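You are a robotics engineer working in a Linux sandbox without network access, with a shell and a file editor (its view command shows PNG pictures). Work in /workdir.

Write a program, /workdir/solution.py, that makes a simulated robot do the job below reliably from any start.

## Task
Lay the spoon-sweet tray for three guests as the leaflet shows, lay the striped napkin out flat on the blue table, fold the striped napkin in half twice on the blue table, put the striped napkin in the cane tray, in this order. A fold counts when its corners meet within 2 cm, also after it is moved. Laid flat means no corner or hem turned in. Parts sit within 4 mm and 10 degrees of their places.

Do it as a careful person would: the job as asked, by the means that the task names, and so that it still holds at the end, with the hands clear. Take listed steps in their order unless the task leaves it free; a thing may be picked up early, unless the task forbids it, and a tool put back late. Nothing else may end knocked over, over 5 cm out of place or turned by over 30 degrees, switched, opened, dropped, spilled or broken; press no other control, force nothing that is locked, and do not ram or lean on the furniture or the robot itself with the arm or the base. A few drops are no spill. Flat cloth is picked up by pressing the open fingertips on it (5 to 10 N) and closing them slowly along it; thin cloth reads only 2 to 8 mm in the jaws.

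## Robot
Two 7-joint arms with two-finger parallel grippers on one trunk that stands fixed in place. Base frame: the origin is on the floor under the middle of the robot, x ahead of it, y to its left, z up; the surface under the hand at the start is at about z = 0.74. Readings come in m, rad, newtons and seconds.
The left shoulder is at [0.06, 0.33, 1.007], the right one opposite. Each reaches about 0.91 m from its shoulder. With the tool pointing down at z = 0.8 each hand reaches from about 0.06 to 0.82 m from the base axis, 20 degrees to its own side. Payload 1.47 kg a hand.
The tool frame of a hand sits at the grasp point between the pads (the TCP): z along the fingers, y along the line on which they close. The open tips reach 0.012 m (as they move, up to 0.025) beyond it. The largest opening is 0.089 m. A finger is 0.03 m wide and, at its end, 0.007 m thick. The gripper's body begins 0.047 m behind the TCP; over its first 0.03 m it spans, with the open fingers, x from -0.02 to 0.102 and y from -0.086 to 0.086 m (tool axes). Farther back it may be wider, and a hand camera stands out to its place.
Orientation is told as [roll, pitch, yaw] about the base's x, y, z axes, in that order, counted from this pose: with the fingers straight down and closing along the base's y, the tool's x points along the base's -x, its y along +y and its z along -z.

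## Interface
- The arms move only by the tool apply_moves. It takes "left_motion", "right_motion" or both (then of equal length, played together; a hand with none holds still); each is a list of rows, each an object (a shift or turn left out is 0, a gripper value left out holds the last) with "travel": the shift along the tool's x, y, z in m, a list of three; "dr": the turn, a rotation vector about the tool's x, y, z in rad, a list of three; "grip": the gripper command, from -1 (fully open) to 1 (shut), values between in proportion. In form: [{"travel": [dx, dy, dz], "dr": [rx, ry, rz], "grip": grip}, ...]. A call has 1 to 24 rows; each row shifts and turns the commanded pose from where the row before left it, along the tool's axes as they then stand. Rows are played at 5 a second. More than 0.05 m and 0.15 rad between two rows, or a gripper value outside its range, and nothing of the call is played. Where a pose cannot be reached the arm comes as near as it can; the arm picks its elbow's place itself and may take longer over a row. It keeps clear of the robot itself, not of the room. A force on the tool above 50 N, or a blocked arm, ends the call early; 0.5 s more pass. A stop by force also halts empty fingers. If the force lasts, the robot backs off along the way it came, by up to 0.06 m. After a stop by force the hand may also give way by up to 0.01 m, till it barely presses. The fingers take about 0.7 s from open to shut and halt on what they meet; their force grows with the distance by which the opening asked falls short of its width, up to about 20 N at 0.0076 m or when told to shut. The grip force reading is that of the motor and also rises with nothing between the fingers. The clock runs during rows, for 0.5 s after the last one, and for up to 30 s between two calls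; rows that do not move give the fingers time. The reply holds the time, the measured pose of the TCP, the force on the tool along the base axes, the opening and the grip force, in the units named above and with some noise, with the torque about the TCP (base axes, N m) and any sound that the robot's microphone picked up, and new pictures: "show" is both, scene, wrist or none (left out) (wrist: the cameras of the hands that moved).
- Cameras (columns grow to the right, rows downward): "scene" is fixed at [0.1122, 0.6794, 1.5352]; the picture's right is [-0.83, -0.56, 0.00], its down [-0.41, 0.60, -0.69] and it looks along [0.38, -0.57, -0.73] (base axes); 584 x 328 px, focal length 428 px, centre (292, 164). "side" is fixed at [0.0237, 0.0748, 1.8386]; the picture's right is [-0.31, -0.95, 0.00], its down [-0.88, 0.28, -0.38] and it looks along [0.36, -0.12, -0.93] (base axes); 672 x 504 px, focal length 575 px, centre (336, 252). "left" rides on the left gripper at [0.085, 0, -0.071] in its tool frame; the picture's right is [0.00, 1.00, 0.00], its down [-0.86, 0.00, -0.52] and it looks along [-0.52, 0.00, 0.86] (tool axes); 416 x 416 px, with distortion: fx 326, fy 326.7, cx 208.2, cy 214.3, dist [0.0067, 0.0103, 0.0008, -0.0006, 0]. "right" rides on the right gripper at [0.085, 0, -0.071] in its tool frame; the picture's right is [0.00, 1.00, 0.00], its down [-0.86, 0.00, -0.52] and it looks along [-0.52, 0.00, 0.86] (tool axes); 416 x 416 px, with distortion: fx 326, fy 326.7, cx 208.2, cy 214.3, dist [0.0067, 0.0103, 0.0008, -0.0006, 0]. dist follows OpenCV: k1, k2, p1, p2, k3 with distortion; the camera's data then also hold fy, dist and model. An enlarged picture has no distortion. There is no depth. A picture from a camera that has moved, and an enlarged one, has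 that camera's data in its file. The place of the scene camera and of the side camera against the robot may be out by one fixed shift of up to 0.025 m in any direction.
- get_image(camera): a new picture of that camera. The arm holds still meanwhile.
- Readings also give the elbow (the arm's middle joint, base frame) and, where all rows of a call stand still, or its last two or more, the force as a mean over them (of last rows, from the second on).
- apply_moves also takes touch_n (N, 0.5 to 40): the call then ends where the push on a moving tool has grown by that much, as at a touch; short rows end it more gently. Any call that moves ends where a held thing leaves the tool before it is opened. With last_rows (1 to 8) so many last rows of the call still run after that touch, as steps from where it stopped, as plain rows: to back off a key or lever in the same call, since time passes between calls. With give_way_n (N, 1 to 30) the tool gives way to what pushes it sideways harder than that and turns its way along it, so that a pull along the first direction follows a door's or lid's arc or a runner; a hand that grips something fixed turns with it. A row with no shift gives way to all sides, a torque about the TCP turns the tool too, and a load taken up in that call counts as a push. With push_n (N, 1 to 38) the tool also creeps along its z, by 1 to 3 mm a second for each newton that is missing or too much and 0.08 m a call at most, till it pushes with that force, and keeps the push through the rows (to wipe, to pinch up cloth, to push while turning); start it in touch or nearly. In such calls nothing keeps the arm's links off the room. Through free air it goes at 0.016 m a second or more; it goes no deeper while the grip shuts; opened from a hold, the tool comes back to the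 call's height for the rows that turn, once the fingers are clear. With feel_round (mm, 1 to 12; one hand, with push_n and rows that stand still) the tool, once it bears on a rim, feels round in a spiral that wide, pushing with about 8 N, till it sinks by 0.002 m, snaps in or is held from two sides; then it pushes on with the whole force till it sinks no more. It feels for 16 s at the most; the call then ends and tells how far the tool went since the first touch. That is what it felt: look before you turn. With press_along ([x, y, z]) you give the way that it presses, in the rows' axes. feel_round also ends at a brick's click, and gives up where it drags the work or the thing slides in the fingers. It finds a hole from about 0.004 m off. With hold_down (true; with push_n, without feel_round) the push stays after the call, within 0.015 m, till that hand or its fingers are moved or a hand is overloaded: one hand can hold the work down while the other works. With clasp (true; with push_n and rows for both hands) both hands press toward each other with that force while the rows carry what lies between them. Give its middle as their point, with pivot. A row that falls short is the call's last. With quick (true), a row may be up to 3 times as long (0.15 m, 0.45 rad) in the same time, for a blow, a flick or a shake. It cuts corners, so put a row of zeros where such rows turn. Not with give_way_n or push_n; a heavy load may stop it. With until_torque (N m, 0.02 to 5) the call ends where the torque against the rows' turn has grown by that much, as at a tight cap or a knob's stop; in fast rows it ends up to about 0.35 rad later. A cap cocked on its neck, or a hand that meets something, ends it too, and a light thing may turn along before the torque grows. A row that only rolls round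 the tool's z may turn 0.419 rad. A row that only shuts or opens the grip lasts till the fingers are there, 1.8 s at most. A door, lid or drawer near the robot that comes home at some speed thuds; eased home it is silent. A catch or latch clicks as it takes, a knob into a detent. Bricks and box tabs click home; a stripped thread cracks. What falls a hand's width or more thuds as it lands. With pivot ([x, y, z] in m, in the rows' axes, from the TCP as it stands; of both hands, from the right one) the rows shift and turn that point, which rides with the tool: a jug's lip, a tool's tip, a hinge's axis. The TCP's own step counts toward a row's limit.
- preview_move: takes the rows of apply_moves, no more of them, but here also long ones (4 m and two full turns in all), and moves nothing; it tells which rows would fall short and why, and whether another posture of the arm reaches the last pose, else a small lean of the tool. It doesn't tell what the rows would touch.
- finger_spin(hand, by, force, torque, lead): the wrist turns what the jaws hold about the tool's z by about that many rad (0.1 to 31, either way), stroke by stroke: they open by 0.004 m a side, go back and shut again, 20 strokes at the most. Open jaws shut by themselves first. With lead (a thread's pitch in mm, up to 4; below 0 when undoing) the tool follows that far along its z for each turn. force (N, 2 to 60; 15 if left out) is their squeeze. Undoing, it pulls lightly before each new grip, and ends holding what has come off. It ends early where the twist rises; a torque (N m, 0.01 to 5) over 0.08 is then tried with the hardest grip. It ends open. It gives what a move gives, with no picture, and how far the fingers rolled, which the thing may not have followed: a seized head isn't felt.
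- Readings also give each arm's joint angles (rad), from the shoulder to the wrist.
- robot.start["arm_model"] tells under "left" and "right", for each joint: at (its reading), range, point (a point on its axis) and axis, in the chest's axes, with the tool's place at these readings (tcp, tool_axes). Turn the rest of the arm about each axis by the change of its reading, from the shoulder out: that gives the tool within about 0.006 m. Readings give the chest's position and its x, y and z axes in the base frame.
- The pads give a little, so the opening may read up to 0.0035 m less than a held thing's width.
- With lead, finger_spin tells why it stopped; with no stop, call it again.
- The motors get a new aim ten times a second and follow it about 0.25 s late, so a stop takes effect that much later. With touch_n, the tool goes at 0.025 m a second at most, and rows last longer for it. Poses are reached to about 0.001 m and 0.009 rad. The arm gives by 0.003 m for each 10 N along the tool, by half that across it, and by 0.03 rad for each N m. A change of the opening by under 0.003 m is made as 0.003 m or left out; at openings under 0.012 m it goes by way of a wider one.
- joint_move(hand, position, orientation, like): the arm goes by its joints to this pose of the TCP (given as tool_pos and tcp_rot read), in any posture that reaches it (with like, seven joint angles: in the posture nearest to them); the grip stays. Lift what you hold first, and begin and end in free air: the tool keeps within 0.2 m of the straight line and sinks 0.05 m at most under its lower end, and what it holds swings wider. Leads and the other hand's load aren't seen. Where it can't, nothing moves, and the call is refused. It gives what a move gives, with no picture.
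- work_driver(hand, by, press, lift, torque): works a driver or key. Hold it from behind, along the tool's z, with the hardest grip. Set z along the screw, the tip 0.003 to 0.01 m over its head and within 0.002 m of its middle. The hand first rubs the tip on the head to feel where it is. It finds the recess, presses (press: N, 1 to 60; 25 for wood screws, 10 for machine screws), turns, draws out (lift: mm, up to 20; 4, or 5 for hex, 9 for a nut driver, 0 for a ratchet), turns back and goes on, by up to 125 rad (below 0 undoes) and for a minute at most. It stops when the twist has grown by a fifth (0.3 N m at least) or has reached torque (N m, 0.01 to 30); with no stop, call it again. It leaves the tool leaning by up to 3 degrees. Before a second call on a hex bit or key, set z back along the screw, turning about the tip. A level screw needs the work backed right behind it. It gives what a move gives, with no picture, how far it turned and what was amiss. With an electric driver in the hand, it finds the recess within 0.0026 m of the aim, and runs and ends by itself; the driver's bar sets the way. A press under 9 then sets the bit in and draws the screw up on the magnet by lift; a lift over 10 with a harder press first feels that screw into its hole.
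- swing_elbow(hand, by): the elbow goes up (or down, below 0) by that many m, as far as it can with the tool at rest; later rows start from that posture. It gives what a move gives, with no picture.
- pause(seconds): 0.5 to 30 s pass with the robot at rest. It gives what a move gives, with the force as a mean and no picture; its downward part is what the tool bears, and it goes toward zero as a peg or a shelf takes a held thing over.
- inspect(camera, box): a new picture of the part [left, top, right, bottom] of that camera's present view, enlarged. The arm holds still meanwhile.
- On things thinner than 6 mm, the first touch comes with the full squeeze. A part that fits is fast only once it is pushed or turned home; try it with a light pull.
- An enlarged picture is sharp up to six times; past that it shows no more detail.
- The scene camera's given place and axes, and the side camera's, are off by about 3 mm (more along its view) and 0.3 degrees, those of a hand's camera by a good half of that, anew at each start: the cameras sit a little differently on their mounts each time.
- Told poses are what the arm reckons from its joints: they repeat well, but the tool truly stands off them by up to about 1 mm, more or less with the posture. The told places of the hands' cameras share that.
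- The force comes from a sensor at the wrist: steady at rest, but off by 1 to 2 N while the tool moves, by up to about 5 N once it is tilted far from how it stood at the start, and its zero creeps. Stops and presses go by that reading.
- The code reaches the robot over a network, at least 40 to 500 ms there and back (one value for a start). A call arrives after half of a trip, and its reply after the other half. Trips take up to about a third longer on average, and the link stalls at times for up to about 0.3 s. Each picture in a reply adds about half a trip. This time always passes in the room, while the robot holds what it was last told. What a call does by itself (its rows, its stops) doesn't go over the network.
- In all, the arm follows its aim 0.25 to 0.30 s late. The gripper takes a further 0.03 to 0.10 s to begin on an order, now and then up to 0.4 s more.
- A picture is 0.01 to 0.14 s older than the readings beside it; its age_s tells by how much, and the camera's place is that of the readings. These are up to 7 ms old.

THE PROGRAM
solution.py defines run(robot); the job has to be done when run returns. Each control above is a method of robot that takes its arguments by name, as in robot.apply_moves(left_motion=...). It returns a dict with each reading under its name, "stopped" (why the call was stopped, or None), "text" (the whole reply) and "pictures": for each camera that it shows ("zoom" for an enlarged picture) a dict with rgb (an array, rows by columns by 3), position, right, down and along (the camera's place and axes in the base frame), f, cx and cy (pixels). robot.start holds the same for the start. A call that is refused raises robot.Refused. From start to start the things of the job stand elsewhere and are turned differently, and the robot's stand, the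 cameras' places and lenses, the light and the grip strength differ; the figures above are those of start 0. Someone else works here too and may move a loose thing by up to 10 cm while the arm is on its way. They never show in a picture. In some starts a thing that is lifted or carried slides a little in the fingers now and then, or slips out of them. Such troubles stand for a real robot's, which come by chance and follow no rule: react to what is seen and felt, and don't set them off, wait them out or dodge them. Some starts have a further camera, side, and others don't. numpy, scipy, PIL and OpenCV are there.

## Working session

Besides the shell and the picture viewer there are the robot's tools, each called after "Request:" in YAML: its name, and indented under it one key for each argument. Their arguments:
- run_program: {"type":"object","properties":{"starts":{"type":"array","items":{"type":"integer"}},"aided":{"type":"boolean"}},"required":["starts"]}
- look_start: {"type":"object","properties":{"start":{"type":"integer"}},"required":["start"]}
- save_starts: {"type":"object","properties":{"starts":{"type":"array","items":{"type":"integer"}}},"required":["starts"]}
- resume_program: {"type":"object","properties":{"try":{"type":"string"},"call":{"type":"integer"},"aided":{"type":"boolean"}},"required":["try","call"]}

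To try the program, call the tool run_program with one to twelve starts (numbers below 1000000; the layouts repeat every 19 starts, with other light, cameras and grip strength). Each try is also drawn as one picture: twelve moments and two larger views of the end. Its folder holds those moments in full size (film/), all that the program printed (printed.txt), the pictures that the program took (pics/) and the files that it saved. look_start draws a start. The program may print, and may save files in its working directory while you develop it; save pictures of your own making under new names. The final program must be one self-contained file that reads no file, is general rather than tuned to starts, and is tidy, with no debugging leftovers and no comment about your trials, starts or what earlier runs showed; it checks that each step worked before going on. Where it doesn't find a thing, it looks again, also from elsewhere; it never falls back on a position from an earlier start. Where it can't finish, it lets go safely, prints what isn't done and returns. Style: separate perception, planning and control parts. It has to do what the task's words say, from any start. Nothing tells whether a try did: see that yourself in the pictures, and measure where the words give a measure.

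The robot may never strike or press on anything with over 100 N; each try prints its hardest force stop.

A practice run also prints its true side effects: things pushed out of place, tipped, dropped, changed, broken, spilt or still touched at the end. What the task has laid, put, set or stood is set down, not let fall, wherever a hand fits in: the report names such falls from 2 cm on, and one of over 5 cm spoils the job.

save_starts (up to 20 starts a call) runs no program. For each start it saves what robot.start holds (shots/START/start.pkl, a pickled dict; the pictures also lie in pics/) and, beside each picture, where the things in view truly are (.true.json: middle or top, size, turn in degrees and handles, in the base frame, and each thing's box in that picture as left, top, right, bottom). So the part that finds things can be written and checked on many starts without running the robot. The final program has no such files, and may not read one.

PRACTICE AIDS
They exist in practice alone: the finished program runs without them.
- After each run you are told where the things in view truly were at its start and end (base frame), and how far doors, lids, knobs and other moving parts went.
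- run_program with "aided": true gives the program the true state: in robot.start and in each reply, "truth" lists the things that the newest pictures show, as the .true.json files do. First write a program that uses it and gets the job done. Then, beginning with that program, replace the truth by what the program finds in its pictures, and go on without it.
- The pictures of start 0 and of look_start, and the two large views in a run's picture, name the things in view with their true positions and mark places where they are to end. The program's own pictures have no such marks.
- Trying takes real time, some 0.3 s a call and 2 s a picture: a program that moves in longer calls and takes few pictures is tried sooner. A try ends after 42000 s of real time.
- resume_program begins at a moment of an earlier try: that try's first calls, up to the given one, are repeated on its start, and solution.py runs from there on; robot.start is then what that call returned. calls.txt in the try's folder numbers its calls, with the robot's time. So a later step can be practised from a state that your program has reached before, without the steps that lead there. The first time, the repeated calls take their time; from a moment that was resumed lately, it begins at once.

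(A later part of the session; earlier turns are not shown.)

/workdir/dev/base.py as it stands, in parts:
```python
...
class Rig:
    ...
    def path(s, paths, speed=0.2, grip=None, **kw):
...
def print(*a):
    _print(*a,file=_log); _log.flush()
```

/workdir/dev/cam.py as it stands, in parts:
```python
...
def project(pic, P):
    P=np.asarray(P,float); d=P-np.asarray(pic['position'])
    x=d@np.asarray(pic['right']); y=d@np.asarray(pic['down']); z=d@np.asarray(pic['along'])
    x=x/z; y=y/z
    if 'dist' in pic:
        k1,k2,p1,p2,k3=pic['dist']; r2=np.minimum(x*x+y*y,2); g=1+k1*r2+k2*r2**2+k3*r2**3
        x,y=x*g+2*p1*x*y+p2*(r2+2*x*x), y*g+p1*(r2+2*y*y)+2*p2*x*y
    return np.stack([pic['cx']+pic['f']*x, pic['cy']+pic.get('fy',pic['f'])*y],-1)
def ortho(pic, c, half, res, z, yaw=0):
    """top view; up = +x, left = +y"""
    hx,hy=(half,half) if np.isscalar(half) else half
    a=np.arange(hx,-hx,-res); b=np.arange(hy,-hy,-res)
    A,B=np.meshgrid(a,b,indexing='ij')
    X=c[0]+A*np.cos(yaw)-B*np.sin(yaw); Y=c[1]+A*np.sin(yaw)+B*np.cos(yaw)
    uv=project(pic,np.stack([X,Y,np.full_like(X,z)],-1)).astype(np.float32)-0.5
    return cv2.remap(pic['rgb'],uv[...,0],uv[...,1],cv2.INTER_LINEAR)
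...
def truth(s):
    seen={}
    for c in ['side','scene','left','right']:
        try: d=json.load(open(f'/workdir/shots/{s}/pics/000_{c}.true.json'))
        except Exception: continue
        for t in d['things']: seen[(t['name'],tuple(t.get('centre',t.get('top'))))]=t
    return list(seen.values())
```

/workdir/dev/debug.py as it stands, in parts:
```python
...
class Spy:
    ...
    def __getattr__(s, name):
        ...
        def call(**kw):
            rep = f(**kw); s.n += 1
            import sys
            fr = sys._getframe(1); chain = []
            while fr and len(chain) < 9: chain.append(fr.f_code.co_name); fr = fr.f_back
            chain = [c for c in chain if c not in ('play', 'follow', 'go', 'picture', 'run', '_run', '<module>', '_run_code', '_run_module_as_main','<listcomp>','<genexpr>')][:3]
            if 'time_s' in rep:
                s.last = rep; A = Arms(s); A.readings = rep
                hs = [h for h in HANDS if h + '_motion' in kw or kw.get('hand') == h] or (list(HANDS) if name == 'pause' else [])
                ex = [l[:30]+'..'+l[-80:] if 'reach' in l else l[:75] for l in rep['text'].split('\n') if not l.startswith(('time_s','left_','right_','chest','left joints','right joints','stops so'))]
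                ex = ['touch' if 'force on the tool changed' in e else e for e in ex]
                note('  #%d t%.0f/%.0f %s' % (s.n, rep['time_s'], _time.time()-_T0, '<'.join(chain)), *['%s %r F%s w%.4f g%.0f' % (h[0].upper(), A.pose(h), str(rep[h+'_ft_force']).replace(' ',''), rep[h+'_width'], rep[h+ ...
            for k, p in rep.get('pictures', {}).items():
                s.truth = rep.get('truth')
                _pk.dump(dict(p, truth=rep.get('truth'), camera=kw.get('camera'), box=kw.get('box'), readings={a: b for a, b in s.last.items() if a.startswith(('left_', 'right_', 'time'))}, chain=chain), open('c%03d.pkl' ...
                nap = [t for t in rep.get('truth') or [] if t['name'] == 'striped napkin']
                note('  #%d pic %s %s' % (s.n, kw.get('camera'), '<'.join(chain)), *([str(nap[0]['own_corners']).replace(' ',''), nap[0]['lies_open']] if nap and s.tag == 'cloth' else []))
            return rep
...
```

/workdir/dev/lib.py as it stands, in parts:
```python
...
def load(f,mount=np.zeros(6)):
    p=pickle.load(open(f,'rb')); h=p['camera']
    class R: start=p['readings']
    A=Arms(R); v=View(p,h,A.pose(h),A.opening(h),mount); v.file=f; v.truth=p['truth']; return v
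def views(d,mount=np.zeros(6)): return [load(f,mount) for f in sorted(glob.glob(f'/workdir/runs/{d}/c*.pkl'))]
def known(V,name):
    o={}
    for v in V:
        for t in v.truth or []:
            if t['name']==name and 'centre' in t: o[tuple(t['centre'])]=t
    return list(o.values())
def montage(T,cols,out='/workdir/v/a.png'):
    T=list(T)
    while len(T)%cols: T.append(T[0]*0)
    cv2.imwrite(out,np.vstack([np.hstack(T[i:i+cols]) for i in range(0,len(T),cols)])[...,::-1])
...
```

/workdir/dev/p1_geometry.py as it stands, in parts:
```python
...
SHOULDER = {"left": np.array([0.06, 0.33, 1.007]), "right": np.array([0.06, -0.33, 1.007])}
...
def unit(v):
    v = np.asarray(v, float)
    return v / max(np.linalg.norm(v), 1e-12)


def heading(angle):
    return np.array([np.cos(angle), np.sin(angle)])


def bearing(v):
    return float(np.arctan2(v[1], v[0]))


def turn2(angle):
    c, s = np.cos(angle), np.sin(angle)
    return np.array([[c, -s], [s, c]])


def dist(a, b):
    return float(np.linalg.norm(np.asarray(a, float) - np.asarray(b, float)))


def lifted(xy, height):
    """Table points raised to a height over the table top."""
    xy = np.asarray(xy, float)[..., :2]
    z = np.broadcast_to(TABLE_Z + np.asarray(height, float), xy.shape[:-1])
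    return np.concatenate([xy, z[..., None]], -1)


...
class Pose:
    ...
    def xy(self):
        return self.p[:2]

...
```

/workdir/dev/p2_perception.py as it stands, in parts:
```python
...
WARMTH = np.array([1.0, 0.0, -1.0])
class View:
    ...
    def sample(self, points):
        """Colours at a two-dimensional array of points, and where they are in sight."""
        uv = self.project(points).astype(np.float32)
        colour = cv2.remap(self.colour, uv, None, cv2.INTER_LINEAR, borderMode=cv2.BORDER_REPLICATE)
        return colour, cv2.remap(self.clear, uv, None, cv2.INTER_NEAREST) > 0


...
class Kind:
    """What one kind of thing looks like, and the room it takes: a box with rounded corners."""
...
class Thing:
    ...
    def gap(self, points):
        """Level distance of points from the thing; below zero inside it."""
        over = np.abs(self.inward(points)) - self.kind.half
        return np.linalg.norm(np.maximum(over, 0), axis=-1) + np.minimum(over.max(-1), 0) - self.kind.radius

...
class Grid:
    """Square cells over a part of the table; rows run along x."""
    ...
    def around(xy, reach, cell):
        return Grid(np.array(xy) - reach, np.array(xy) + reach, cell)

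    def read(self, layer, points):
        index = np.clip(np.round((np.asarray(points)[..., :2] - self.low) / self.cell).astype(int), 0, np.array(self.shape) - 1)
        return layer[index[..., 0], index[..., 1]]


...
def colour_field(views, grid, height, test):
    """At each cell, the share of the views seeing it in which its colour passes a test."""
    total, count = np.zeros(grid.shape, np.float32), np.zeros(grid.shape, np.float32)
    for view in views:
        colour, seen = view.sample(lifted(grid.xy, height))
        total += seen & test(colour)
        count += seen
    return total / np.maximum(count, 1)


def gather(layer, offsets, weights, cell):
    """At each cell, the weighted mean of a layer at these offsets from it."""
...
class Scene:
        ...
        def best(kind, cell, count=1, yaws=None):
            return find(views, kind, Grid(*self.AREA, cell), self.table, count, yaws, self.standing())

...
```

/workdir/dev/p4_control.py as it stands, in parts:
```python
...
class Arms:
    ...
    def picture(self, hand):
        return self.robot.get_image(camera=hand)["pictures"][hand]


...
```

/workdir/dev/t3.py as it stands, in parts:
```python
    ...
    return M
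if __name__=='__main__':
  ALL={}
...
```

View /workdir/v/a.png

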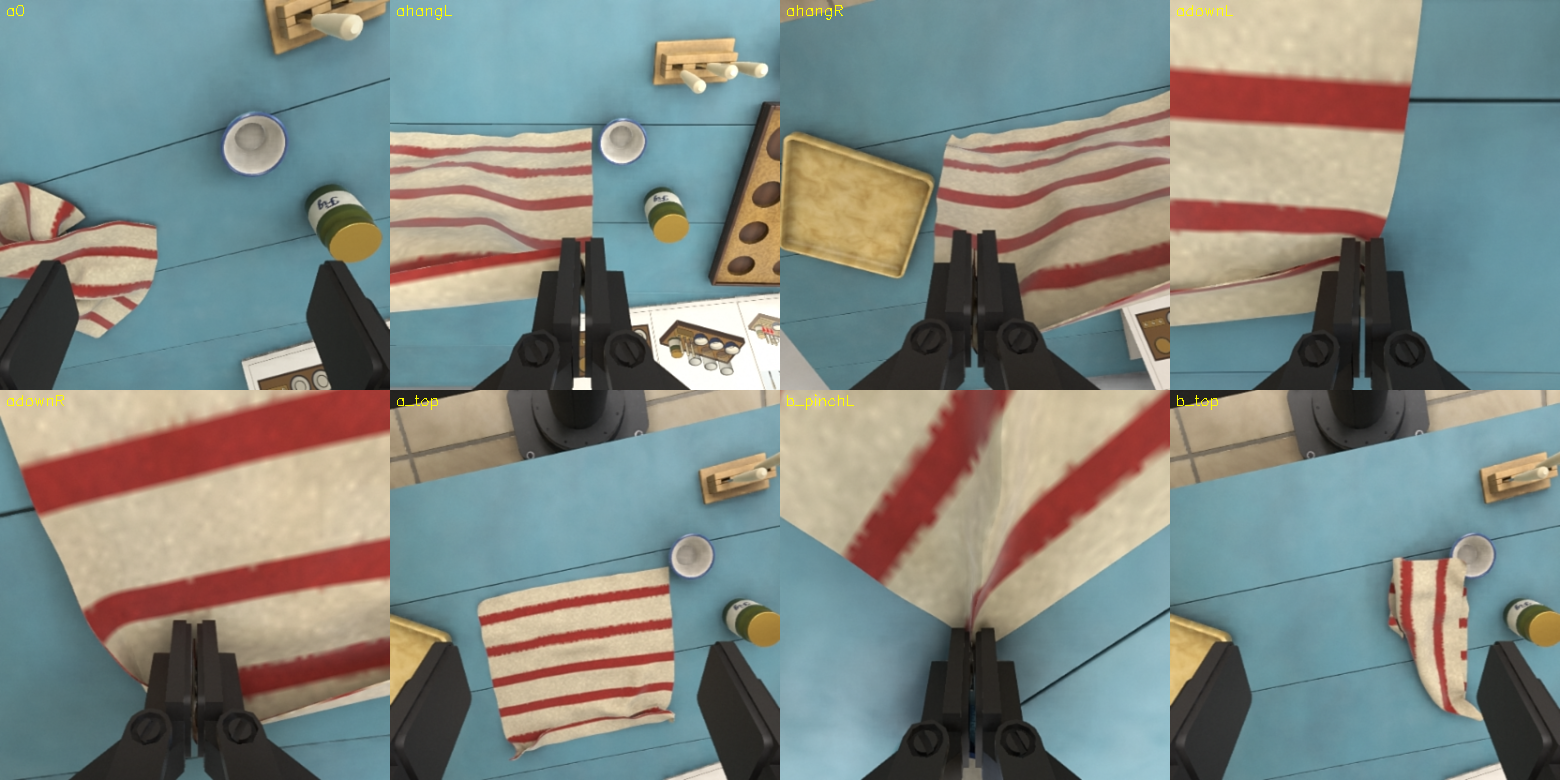

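```bash
cd /workdir; export OMP_NUM_THREADS=1; cat > dev/n1.py <<'E'
import sys; sys.path.insert(0,'dev')
from lib import *
import cam
p=pickle.load(open('runs/008_start60/a_top.pkl','rb'))
C=np.array([t for t in p['truth'] if t['name']=='striped napkin'][0]['own_corners']); print(C)
u=unit(C[2,:2]-C[1,:2]); yaw=bearing(u)-np.pi/2; c=(C[1,:2]+C[2,:2])/2+0.13*heading(yaw)
im=cam.ortho(p,c,0.16,0.0005,0.741,yaw)
L=np.log(im.astype(float)+8); prof=(L[:,200:440,0]-L[:,200:440,1]).mean(1); w=(L[:,200:440,0]-L[:,200:440,2]).mean(1)
s=0.16-np.arange(len(prof))*0.0005+0.13
e=np.nonzero(np.diff((prof>0.55).astype(int)))[0]; print('stripe edges',s[e]); e=np.nonzero(np.diff((w>-0.1).astype(int)))[0]; print('cloth',s[e])
T=[im]
for d in ('015_start130','015_start131','015_start135'):
    V=views(d)[:10]; n=known(V,'striped napkin')[0]; g=Grid.around(n['centre'][:2],0.16,0.0005)
    v=min(V,key=lambda v:dist(v.eye[:2],n['centre'][:2]))
    uv=v.project(lifted(g.xy,0.001)).astype(np.float32); o=cv2.remap(v.picture['rgb'],uv,None,cv2.INTER_CUBIC)[::-1,::-1].copy()[:640,:640]; T.append(o)
    col,seen=v.sample(lifted(g.xy,0.001)); col=col[seen]; m=col@WARMTH>0.35; col=col[m]; red=col[:,0]-col[:,1]
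    print(d,'red-green hist',np.histogram(red,np.arange(0.1,2,0.1))[0]//100,'beige',np.median(col[red<0.7],0),'red',np.median(col[red>1.1],0))
montage([cv2.resize(t[:640,:640],(400,400),interpolation=cv2.INTER_AREA) for t in T],4)
E
python3 dev/n1.py
```

```text
[[ 0.67  -0.229  0.783]
 [ 0.451 -0.225  0.747]
 [ 0.454  0.043  0.741]
 [ 0.659  0.013  0.771]]
stripe edges [0.1775 0.164  0.1285 0.1155 0.0805 0.0675 0.031  0.019 ]
cloth [ 0.2345 -0.0065]
015_start130 red-green hist [  1  18 578 194  42  32  30  27  26  28  39  33   0   0   0   0   0   0] beige [ 0.544   0.1569 -0.0759] red [ 0.2913 -0.9037 -1.0638]
015_start131 red-green hist [  0  21 573  92  44  32  28  25  22  28  36  44   0   0   0   0   0   0] beige [ 0.5039  0.1354 -0.0785] red [ 0.2267 -0.965  -1.1336]
015_start135 red-green hist [  0  15 572 178  85  46  38  30  25  25  25  53   4   0   0   0   0   0] beige [ 0.531   0.1366 -0.076 ] red [ 0.2851 -0.9669 -1.1255]
```

View /workdir/v/a.png

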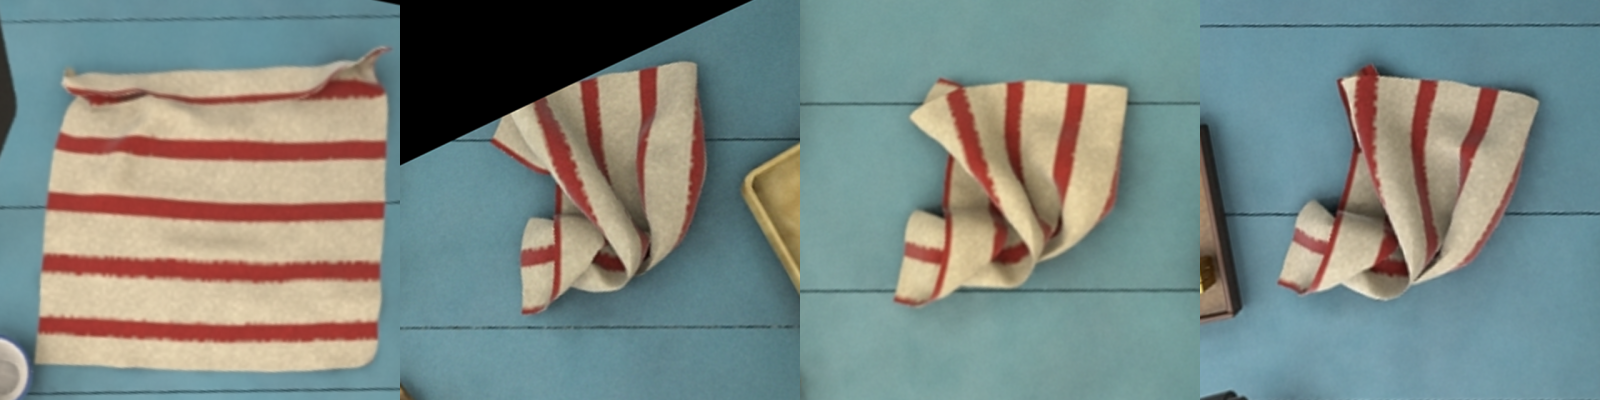

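```bash
cd /workdir; export OMP_NUM_THREADS=1; cat > dev/n2.py <<'E'
import sys; sys.path.insert(0,'dev')
from lib import *
L=pickle.load(open('dev/layouts.pk','rb'))
def thing(t):
    return Thing(Kind(t['name'],np.array(t['size'][:2])/2+(0.006 if 'cane' in t['name'] else 0),0,0.02),np.array((t.get('centre') or t.get('top'))[:2]),np.radians(t['yaw']))
s=np.linspace(-1,1,14); O=np.array([(a,b) for a in s for b in(-1,1)]+[(b,a) for a in s for b in(-1,1)])*0.135
for n in sorted(L):
    out=[]
    for skip in ((),('cane tray',),('fork block',)):
        table=thing(L[n]['blue table']); obs=[thing(L[n][k]) for k in('serving tray','cane tray','fork block','leaflet') if k not in skip]
        g=Grid((0.25,-0.5),(0.7,0.2),0.005); best=(-1,)
        for a in np.arange(-0.8,0.81,0.05):
            P=g.xy[:,:,None]+O@turn2(a).T
            c=np.min([o.gap(P).min(-1) for o in obs]+[-table.gap(P).max(-1)+0.01],0)
            K=g.xy[:,:,None]+np.array([(1,1),(-1,1),(1,-1),(-1,-1)])*0.125@turn2(a).T
            dl=np.linalg.norm(K[:,:,:2]-SHOULDER['left'][:2],axis=-1); dr=np.linalg.norm(K[:,:,2:]-SHOULDER['right'][:2],axis=-1)
            c[(dl.max(-1)>0.70)|(dr.max(-1)>0.70)|(dr.min(-1)<0.23)]=-1
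            i=np.unravel_index(c.argmax(),c.shape)
            if c[i]>best[0]: best=(c[i],g.xy[i],a)
        out.append('%5.0f mm at %s %.2f'%(best[0]*1000,best[1].round(2),best[2]))
    print(n,*out,sep=' | ')
E
python3 dev/n2.py
```

```text
0 |    12 mm at [ 0.44 -0.16] -0.15 |    97 mm at [ 0.52 -0.34] 0.60 |    12 mm at [ 0.44 -0.16] -0.15
1 |    19 mm at [ 0.5  -0.12] -0.10 |    72 mm at [ 0.58 -0.24] 0.50 |    19 mm at [ 0.5  -0.12] -0.10
2 |    15 mm at [ 0.56 -0.15] 0.15 |   106 mm at [ 0.57 -0.29] 0.65 |    15 mm at [ 0.56 -0.15] 0.15
3 |    65 mm at [ 0.58 -0.05] 0.15 |   125 mm at [ 0.59 -0.21] 0.45 |   105 mm at [ 0.52 -0.03] 0.00
4 |    31 mm at [ 0.52 -0.15] 0.00 |    69 mm at [ 0.58 -0.25] 0.55 |    31 mm at [ 0.52 -0.15] 0.00
5 |    27 mm at [ 0.38 -0.38] 0.35 |   135 mm at [ 0.5  -0.32] 0.70 |    27 mm at [ 0.38 -0.38] 0.35
6 |    34 mm at [ 0.52 -0.2 ] 0.15 |    67 mm at [ 0.58 -0.26] 0.60 |    34 mm at [ 0.52 -0.2 ] 0.15
7 |    28 mm at [ 0.58 -0.12] 0.15 |    80 mm at [ 0.59 -0.21] 0.45 |    41 mm at [ 0.55 -0.13] 0.05
8 |    24 mm at [ 0.52 -0.08] -0.20 |    82 mm at [ 0.59 -0.2 ] 0.40 |    24 mm at [ 0.52 -0.08] -0.20
9 |    22 mm at [ 0.57 -0.21] 0.65 |   124 mm at [ 0.49 -0.36] 0.55 |    22 mm at [ 0.57 -0.21] 0.65
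10 |    43 mm at [ 0.47 -0.16] -0.10 |   131 mm at [ 0.5  -0.34] 0.65 |    43 mm at [ 0.47 -0.16] -0.10
11 |    44 mm at [ 0.4  -0.26] 0.05 |    91 mm at [ 0.46 -0.38] 0.50 |    44 mm at [ 0.4  -0.26] 0.05
12 |    10 mm at [ 0.44 -0.3 ] 0.05 |   117 mm at [ 0.58 -0.26] 0.60 |    10 mm at [ 0.44 -0.3 ] 0.05
13 |    28 mm at [ 0.58 -0.28] 0.75 |   100 mm at [ 0.46 -0.37] 0.50 |    28 mm at [ 0.58 -0.28] 0.75
14 |    26 mm at [ 0.59 -0.18] 0.35 |   151 mm at [ 0.48 -0.26] 0.10 |    26 mm at [ 0.59 -0.18] 0.35
15 |     3 mm at [ 0.47 -0.22] 0.00 |    36 mm at [ 0.55 -0.32] 0.65 |     3 mm at [ 0.47 -0.22] 0.00
16 |    14 mm at [ 0.55 -0.11] -0.05 |   112 mm at [ 0.58 -0.27] 0.60 |    14 mm at [ 0.49 -0.1 ] -0.05
17 |    44 mm at [ 0.44 -0.17] -0.25 |   125 mm at [ 0.5  -0.35] 0.60 |    44 mm at [ 0.44 -0.17] -0.25
18 |    18 mm at [ 0.44 -0.26] -0.05 |    44 mm at [ 0.51 -0.34] 0.55 |    18 mm at [ 0.44 -0.26] -0.05
```

```bash
cd /workdir; ls shots | sort -n | tr '\n' ' '; python3 - <<'E'
import pickle,glob
for d in sorted(glob.glob('/workdir/shots/*'),key=lambda s:int(s.split('/')[-1])):
    s=pickle.load(open(d+'/start.pkl','rb')); print(d.split('/')[-1], round(float(s['pictures']['scene']['position'][0]),4), s['left_tool_pos'][0], end=' | ')
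E
head -c 600 runs/008_start60/printed.txt
```

```text
0 1 2 3 4 5 6 7 8 9 10 11 12 13 14 15 16 17 18 22 41 60 0 0.1122 0.3636 | 1 -0.0602 0.4561 | 2 0.8371 0.4334 | 3 0.2157 0.3628 | 4 0.2311 0.4469 | 5 0.4874 0.3955 | 6 0.5144 0.4555 | 7 0.157 0.4228 | 8 0.0331 0.3745 | 9 0.5833 0.4251 | 10 0.8075 0.48 | 11 0.2953 0.3883 | 12 -0.0363 0.4462 | 13 -0.1709 0.4376 | 14 0.6677 0.2542 | 15 0.8782 0.4327 | 16 0.1565 0.4083 | 17 0.7814 0.3935 | 18 -0.0021 0.4121 | 22 0.8021 0.4935 | 41 -0.3179 0.4971 | 60 0.7044 0.4434 | 
```

```bash
cd /workdir; export OMP_NUM_THREADS=1; cat > dev/p2b_napkin.py <<'E'


NAPKIN_SIDE = 0.27
STRIPE_FROM_HEM = {True: 0.0445, False: 0.032}
REDNESS = np.array([1.0, -1.0, 0.0])


class ClothMap:
    """A top view of the napkin's surroundings: how surely each cell is cloth, red cloth or bare table."""

    def __init__(self, views, grid, height=0.001):
        self.grid = grid
        self.cloth = colour_field(views, grid, height, lambda c: c @ WARMTH > 0.3)
        self.red = colour_field(views, grid, height, lambda c: np.clip((c @ REDNESS - 0.5) / 0.4, 0, 1))
        self.bare = colour_field(views, grid, height, lambda c: c @ WARMTH <= 0.3)


@dataclass
class Corner:
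    """A corner of the napkin, with the directions of its hem along the stripes and of its hem across them."""
    xy: np.ndarray
    along: np.ndarray
    across: np.ndarray
    red_hem: bool = False
    score: float = 0.0

    @property
    def inward(self):
        return unit(self.along + self.across)


def patch(along, across):
    return np.array(list(itertools.product(np.atleast_1d(along), np.atleast_1d(across))))


def find_corners(chart):
    """The napkin's corners that lie open on the table, best first."""
    grid = chart.grid
    disc = heading(np.arange(24) * np.pi / 12).T
    around = gather(chart.cloth, 0.012 * disc, 1.0, grid.cell)
    near = gather(chart.cloth, 0.002 * disc, 1.0, grid.cell)
    spots = grid.xy[(np.abs(around - 0.25) < 0.1) & (np.abs(near - 0.3) < 0.27)]
    angles = np.arange(0, 2 * np.pi, 0.06)
    short, found = np.linspace(0.003, 0.024, 6), []
    for red_hem, hand in itertools.product((True, False), (1, -1)):
        stripe = STRIPE_FROM_HEM[red_hem]
        long = np.linspace(0.003, stripe + 0.005, 10)
        tests = [(chart.bare, patch(short - 0.004, (-0.003, -0.007))), (chart.bare, patch((-0.003, -0.007), long - 0.004)),
                 (chart.cloth, patch(short, 0.002)), (chart.cloth, patch(0.002, long)),
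                 (chart.cloth - chart.red, patch(short[:4], np.linspace(0.008, stripe - 0.01, 4))),
                 (chart.red, patch(short[:4], (stripe - 0.003, stripe + 0.003))),
                 (0.3 + 0.7 * chart.red if red_hem else 1 - chart.red, patch(short, 0.0015))]
        axes = np.stack([heading(angles).T, hand * heading(angles + np.pi / 2).T], 1)
        score = np.prod([grid.read(layer, spots[:, None, None] + points @ axes).mean(-1) for layer, points in tests], 0)
        found += [Corner(spot, *axes[row.argmax()], red_hem, row.max()) for spot, row in zip(spots, score)]
    corners = []
    for corner in sorted(found, key=lambda corner: -corner.score):
        if corner.score > 0.05 and all(dist(corner.xy, other.xy) > 0.015 for other in corners):
            corners.append(corner)
    return corners
E
python3 - <<'E'
p=open('/workdir/dev/p2_perception.py').read()
p=p.replace("total += seen & test(colour)","total += seen * test(colour)")
open('/workdir/dev/p2_perception.py','w').write(p)
E
cat > dev/n3.py <<'E'
import sys,time; sys.path.insert(0,'dev')
from lib import *
def draw(v,g,corners,truth=None,label='',size=400):
    uv=v.project(lifted(g.xy,0.001)).astype(np.float32); o=cv2.remap(v.picture['rgb'],uv,None,cv2.INTER_LINEAR)[::-1,::-1].copy()
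    k=size/o.shape[0]; o=cv2.resize(o,(size,size),interpolation=cv2.INTER_AREA)
    def px(p): q=(np.array(g.shape)-1-(np.array(p[:2])-g.low)/g.cell+0.5)*k; return (int(q[1]),int(q[0]))
    for c in corners:
        cv2.line(o,px(c.xy),px(c.xy+0.025*c.along),(255,0,255) if c.red_hem else (255,255,255),1); cv2.line(o,px(c.xy),px(c.xy+0.04*c.across),(0,255,0),1); cv2.putText(o,'%.2f'%c.score,px(c.xy-0.02*c.inward+[0,0.012]),0,0.4,(255,255,255),1)
    if truth:
        for i,p in enumerate(truth['own_corners']): cv2.circle(o,px(p),3,(255,255,0),1); cv2.putText(o,'%d:%.0f'%(i,(p[2]-0.74)*1000),px(np.add(p[:2],[-0.01,0])),0,0.4,(255,255,0),1)
        label+=' %.2f'%truth['lies_open']
    cv2.putText(o,label,(3,13),0,0.42,(255,255,255),1)
    return o
if __name__=='__main__':
  T=[]
  for d in sorted(glob.glob('runs/01[45]_*'))[::2][:12]:
    V=views(d[5:])[:10]; n=known(V,'striped napkin')[0]; g=Grid.around(n['centre'][:2],0.16,0.001)
    t=time.time(); C=find_corners(ClothMap(V,g)); print(d,round(time.time()-t,1),[(c.red_hem,round(float(c.score),2),round(min(dist(c.xy,k[:2]) for k in n['own_corners'])*1000)) for c in C])
    T.append(draw(min(V,key=lambda v:dist(v.eye[:2],n['centre'][:2])),g,C,n,d[-3:],390))
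  montage(T,4)
E
python3 dev/n3.py
```

```text
runs/014_start126 3.3 [(False, 0.66, 48), (False, 0.29, 61), (True, 0.29, 6), (False, 0.2, 67), (False, 0.13, 59), (False, 0.1, 26), (False, 0.08, 45), (False, 0.08, 72), (False, 0.06, 112), (False, 0.06, 25), (False, 0.06, 16), (False, 0.05, 32), (False, 0.05, 98)]
runs/014_start131 1.8 [(False, 0.53, 34), (False, 0.4, 60), (False, 0.37, 2), (True, 0.27, 2), (False, 0.16, 45), (False, 0.15, 32), (False, 0.11, 56), (False, 0.1, 86), (False, 0.1, 60), (True, 0.1, 44), (False, 0.09, 74), (False, 0.08, 45), (False, 0.08, 18), (False, 0.06, 32), (False, 0.06, 99)]
runs/014_start133 5.0 [(False, 0.16, 47), (False, 0.14, 6), (False, 0.14, 63), (False, 0.12, 2), (False, 0.12, 43), (True, 0.12, 46), (False, 0.09, 60), (False, 0.08, 56), (False, 0.08, 62), (False, 0.08, 67), (False, 0.07, 74), (False, 0.07, 30), (False, 0.07, 76), (False, 0.07, 28), (False, 0.06, 57), (False, 0.06, 87), (False, 0.05, 43)]
runs/014_start135 2.2 [(False, 0.37, 33), (False, 0.32, 1), (False, 0.28, 71), (True, 0.23, 2), (False, 0.17, 31), (True, 0.11, 38), (False, 0.1, 40), (False, 0.09, 73), (False, 0.09, 64), (False, 0.07, 12), (False, 0.07, 101), (False, 0.07, 31), (False, 0.06, 24), (False, 0.06, 24), (False, 0.06, 22), (False, 0.05, 12), (False, 0.05, 115), (False, 0.05, 109)]
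runs/014_start138 4.2 [(False, 0.66, 43), (False, 0.29, 61), (False, 0.22, 6), (False, 0.17, 6), (False, 0.17, 32), (False, 0.14, 55), (True, 0.14, 18), (False, 0.12, 14), (False, 0.11, 72), (False, 0.11, 98), (False, 0.1, 53), (False, 0.1, 121), (False, 0.09, 16), (False, 0.09, 79), (False, 0.09, 58), (False, 0.09, 118), (False, 0.08, 23), (False, 0.07, 41), (False, 0.07, 62), (False, 0.07, 28), (False, 0.06, 52), (False, 0.06, 47), (False, 0.05, 61), (False, 0.05, 11)]
runs/014_start140 2.7 [(False, 0.63, 40), (False, 0.26, 72), (False, 0.18, 4), (False, 0.16, 29), (False, 0.16, 7), (False, 0.16, 42), (False, 0.11, 58), (False, 0.09, 80), (False, 0.09, 72), (False, 0.08, 12), (False, 0.08, 36), (False, 0.08, 61), (False, 0.07, 59), (True, 0.07, 15), (False, 0.06, 21), (True, 0.05, 52), (False, 0.05, 101)]
runs/015_start130 3.5 [(False, 0.37, 62), (False, 0.31, 29), (False, 0.28, 34), (False, 0.2, 28), (False, 0.18, 4), (False, 0.15, 17), (True, 0.14, 48), (True, 0.13, 16), (True, 0.11, 4), (False, 0.1, 38), (False, 0.08, 43), (False, 0.08, 64), (True, 0.05, 44), (False, 0.05, 18)]
runs/015_start135 2.4 [(False, 0.43, 31), (False, 0.32, 2), (False, 0.23, 70), (True, 0.22, 2), (True, 0.11, 35), (False, 0.09, 63), (False, 0.08, 74), (False, 0.06, 31), (False, 0.06, 95), (False, 0.06, 110), (False, 0.06, 17), (False, 0.06, 23), (False, 0.06, 24), (False, 0.05, 48)]
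runs/015_start137 3.5 [(False, 0.36, 51), (False, 0.3, 44), (False, 0.26, 73), (True, 0.2, 0), (False, 0.2, 3), (False, 0.18, 57), (False, 0.13, 41), (False, 0.11, 76), (False, 0.1, 63), (False, 0.1, 72), (False, 0.1, 59), (False, 0.08, 26), (False, 0.08, 82), (False, 0.07, 11), (False, 0.07, 93), (False, 0.06, 33), (False, 0.06, 106), (False, 0.06, 21), (False, 0.06, 65), (False, 0.05, 81), (True, 0.05, 25)]
runs/015_start140 2.9 [(False, 0.62, 41), (False, 0.25, 69), (False, 0.21, 31), (False, 0.2, 2), (False, 0.16, 46), (False, 0.13, 8), (False, 0.11, 73), (False, 0.1, 81), (False, 0.08, 12), (False, 0.08, 65), (False, 0.07, 57), (False, 0.07, 38), (True, 0.06, 9), (False, 0.06, 19), (False, 0.05, 53), (False, 0.05, 98)]
runs/015_start142 3.2 [(False, 0.3, 28), (False, 0.25, 1), (False, 0.18, 32), (True, 0.16, 32), (False, 0.14, 59), (True, 0.13, 13), (True, 0.1, 48), (False, 0.1, 2), (False, 0.07, 77), (False, 0.06, 82), (False, 0.05, 108), (False, 0.05, 55), (False, 0.05, 95)]
runs/015_start144 1.0 [(False, 0.57, 52), (False, 0.42, 9), (False, 0.2, 66), (False, 0.16, 47), (True, 0.15, 5), (True, 0.15, 30), (False, 0.14, 14), (False, 0.13, 29), (True, 0.13, 74), (False, 0.09, 59), (False, 0.08, 31), (False, 0.08, 16), (False, 0.06, 46), (False, 0.06, 29), (False, 0.06, 44), (False, 0.05, 97)]
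```

View /workdir/v/a.png

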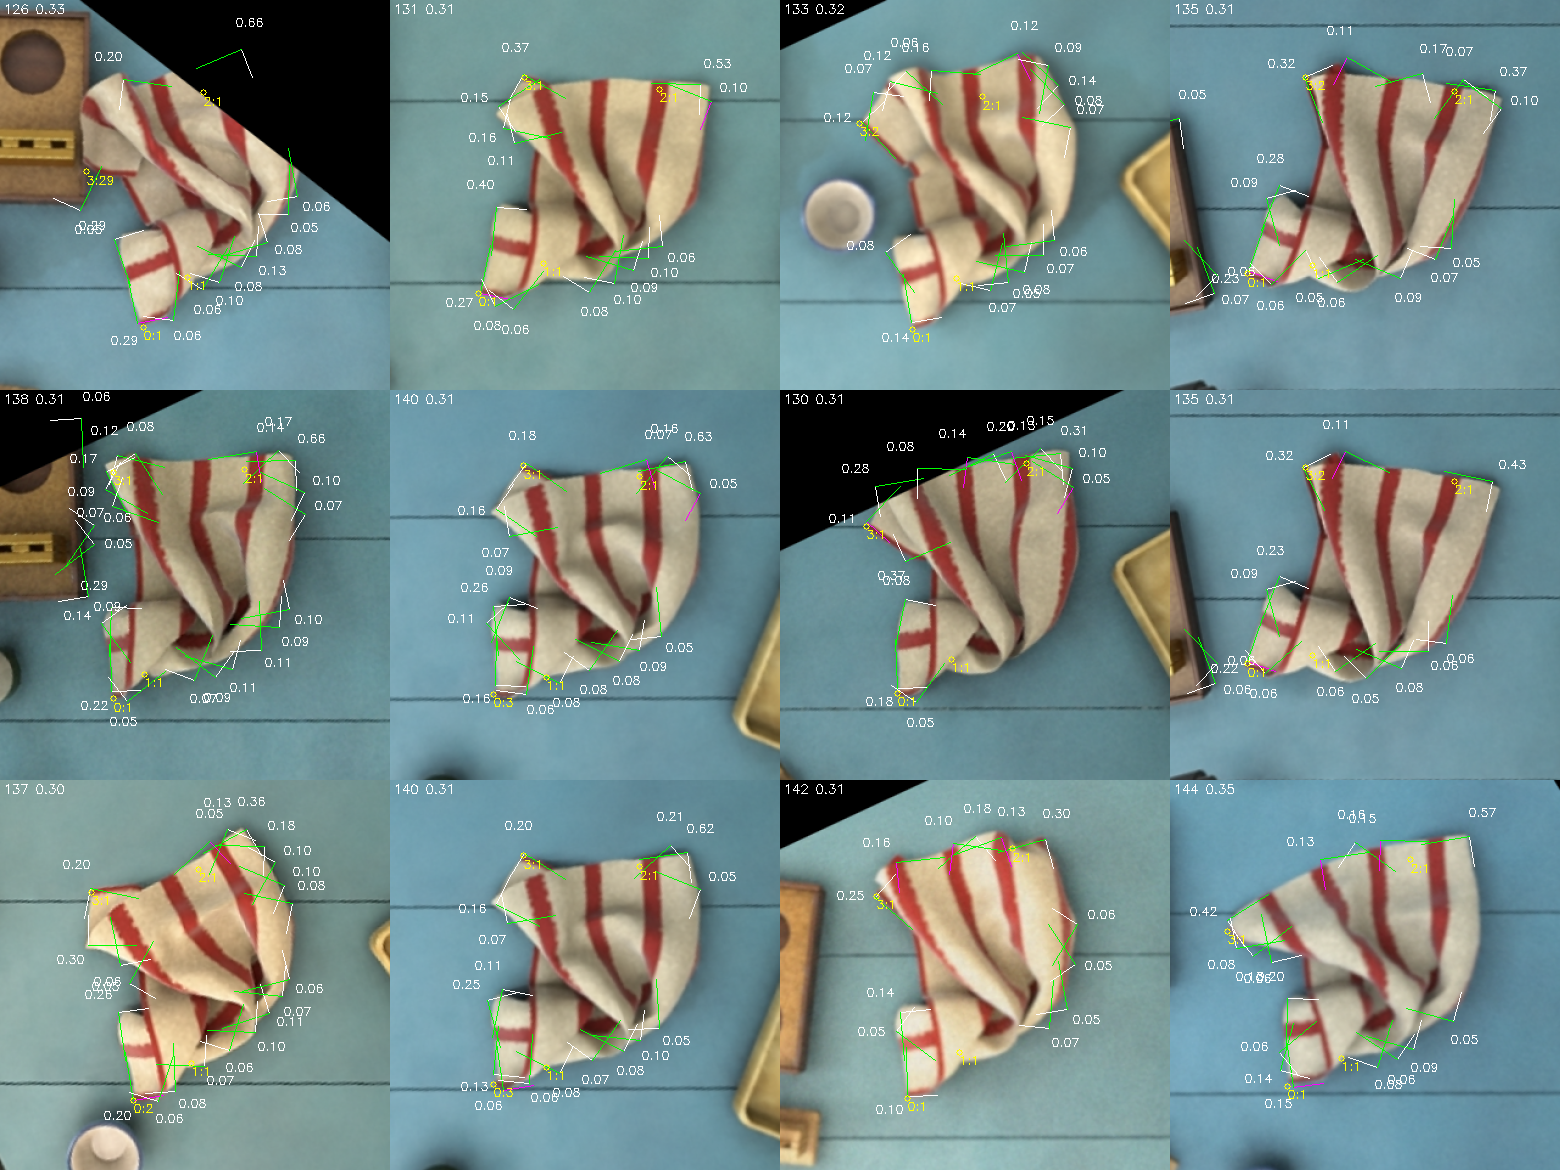

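Request:
save_starts:
  starts: [79,98,29,30,36,25]

```text
shots/79: start.pkl, pics/000_scene.true.json, pics/000_right.true.json, pics/000_left.true.json, pics/000_side.true.json
shots/98: start.pkl, pics/000_scene.true.json, pics/000_right.true.json, pics/000_left.true.json, pics/000_side.true.json
shots/29: start.pkl, pics/000_scene.true.json, pics/000_right.true.json, pics/000_left.true.json, pics/000_side.true.json
shots/30: start.pkl, pics/000_scene.true.json, pics/000_right.true.json, pics/000_left.true.json, pics/000_side.true.json
shots/36: start.pkl, pics/000_scene.true.json, pics/000_right.true.json, pics/000_left.true.json, pics/000_side.true.json
shots/25: start.pkl, pics/000_scene.true.json, pics/000_right.true.json, pics/000_left.true.json, pics/000_side.true.json
```

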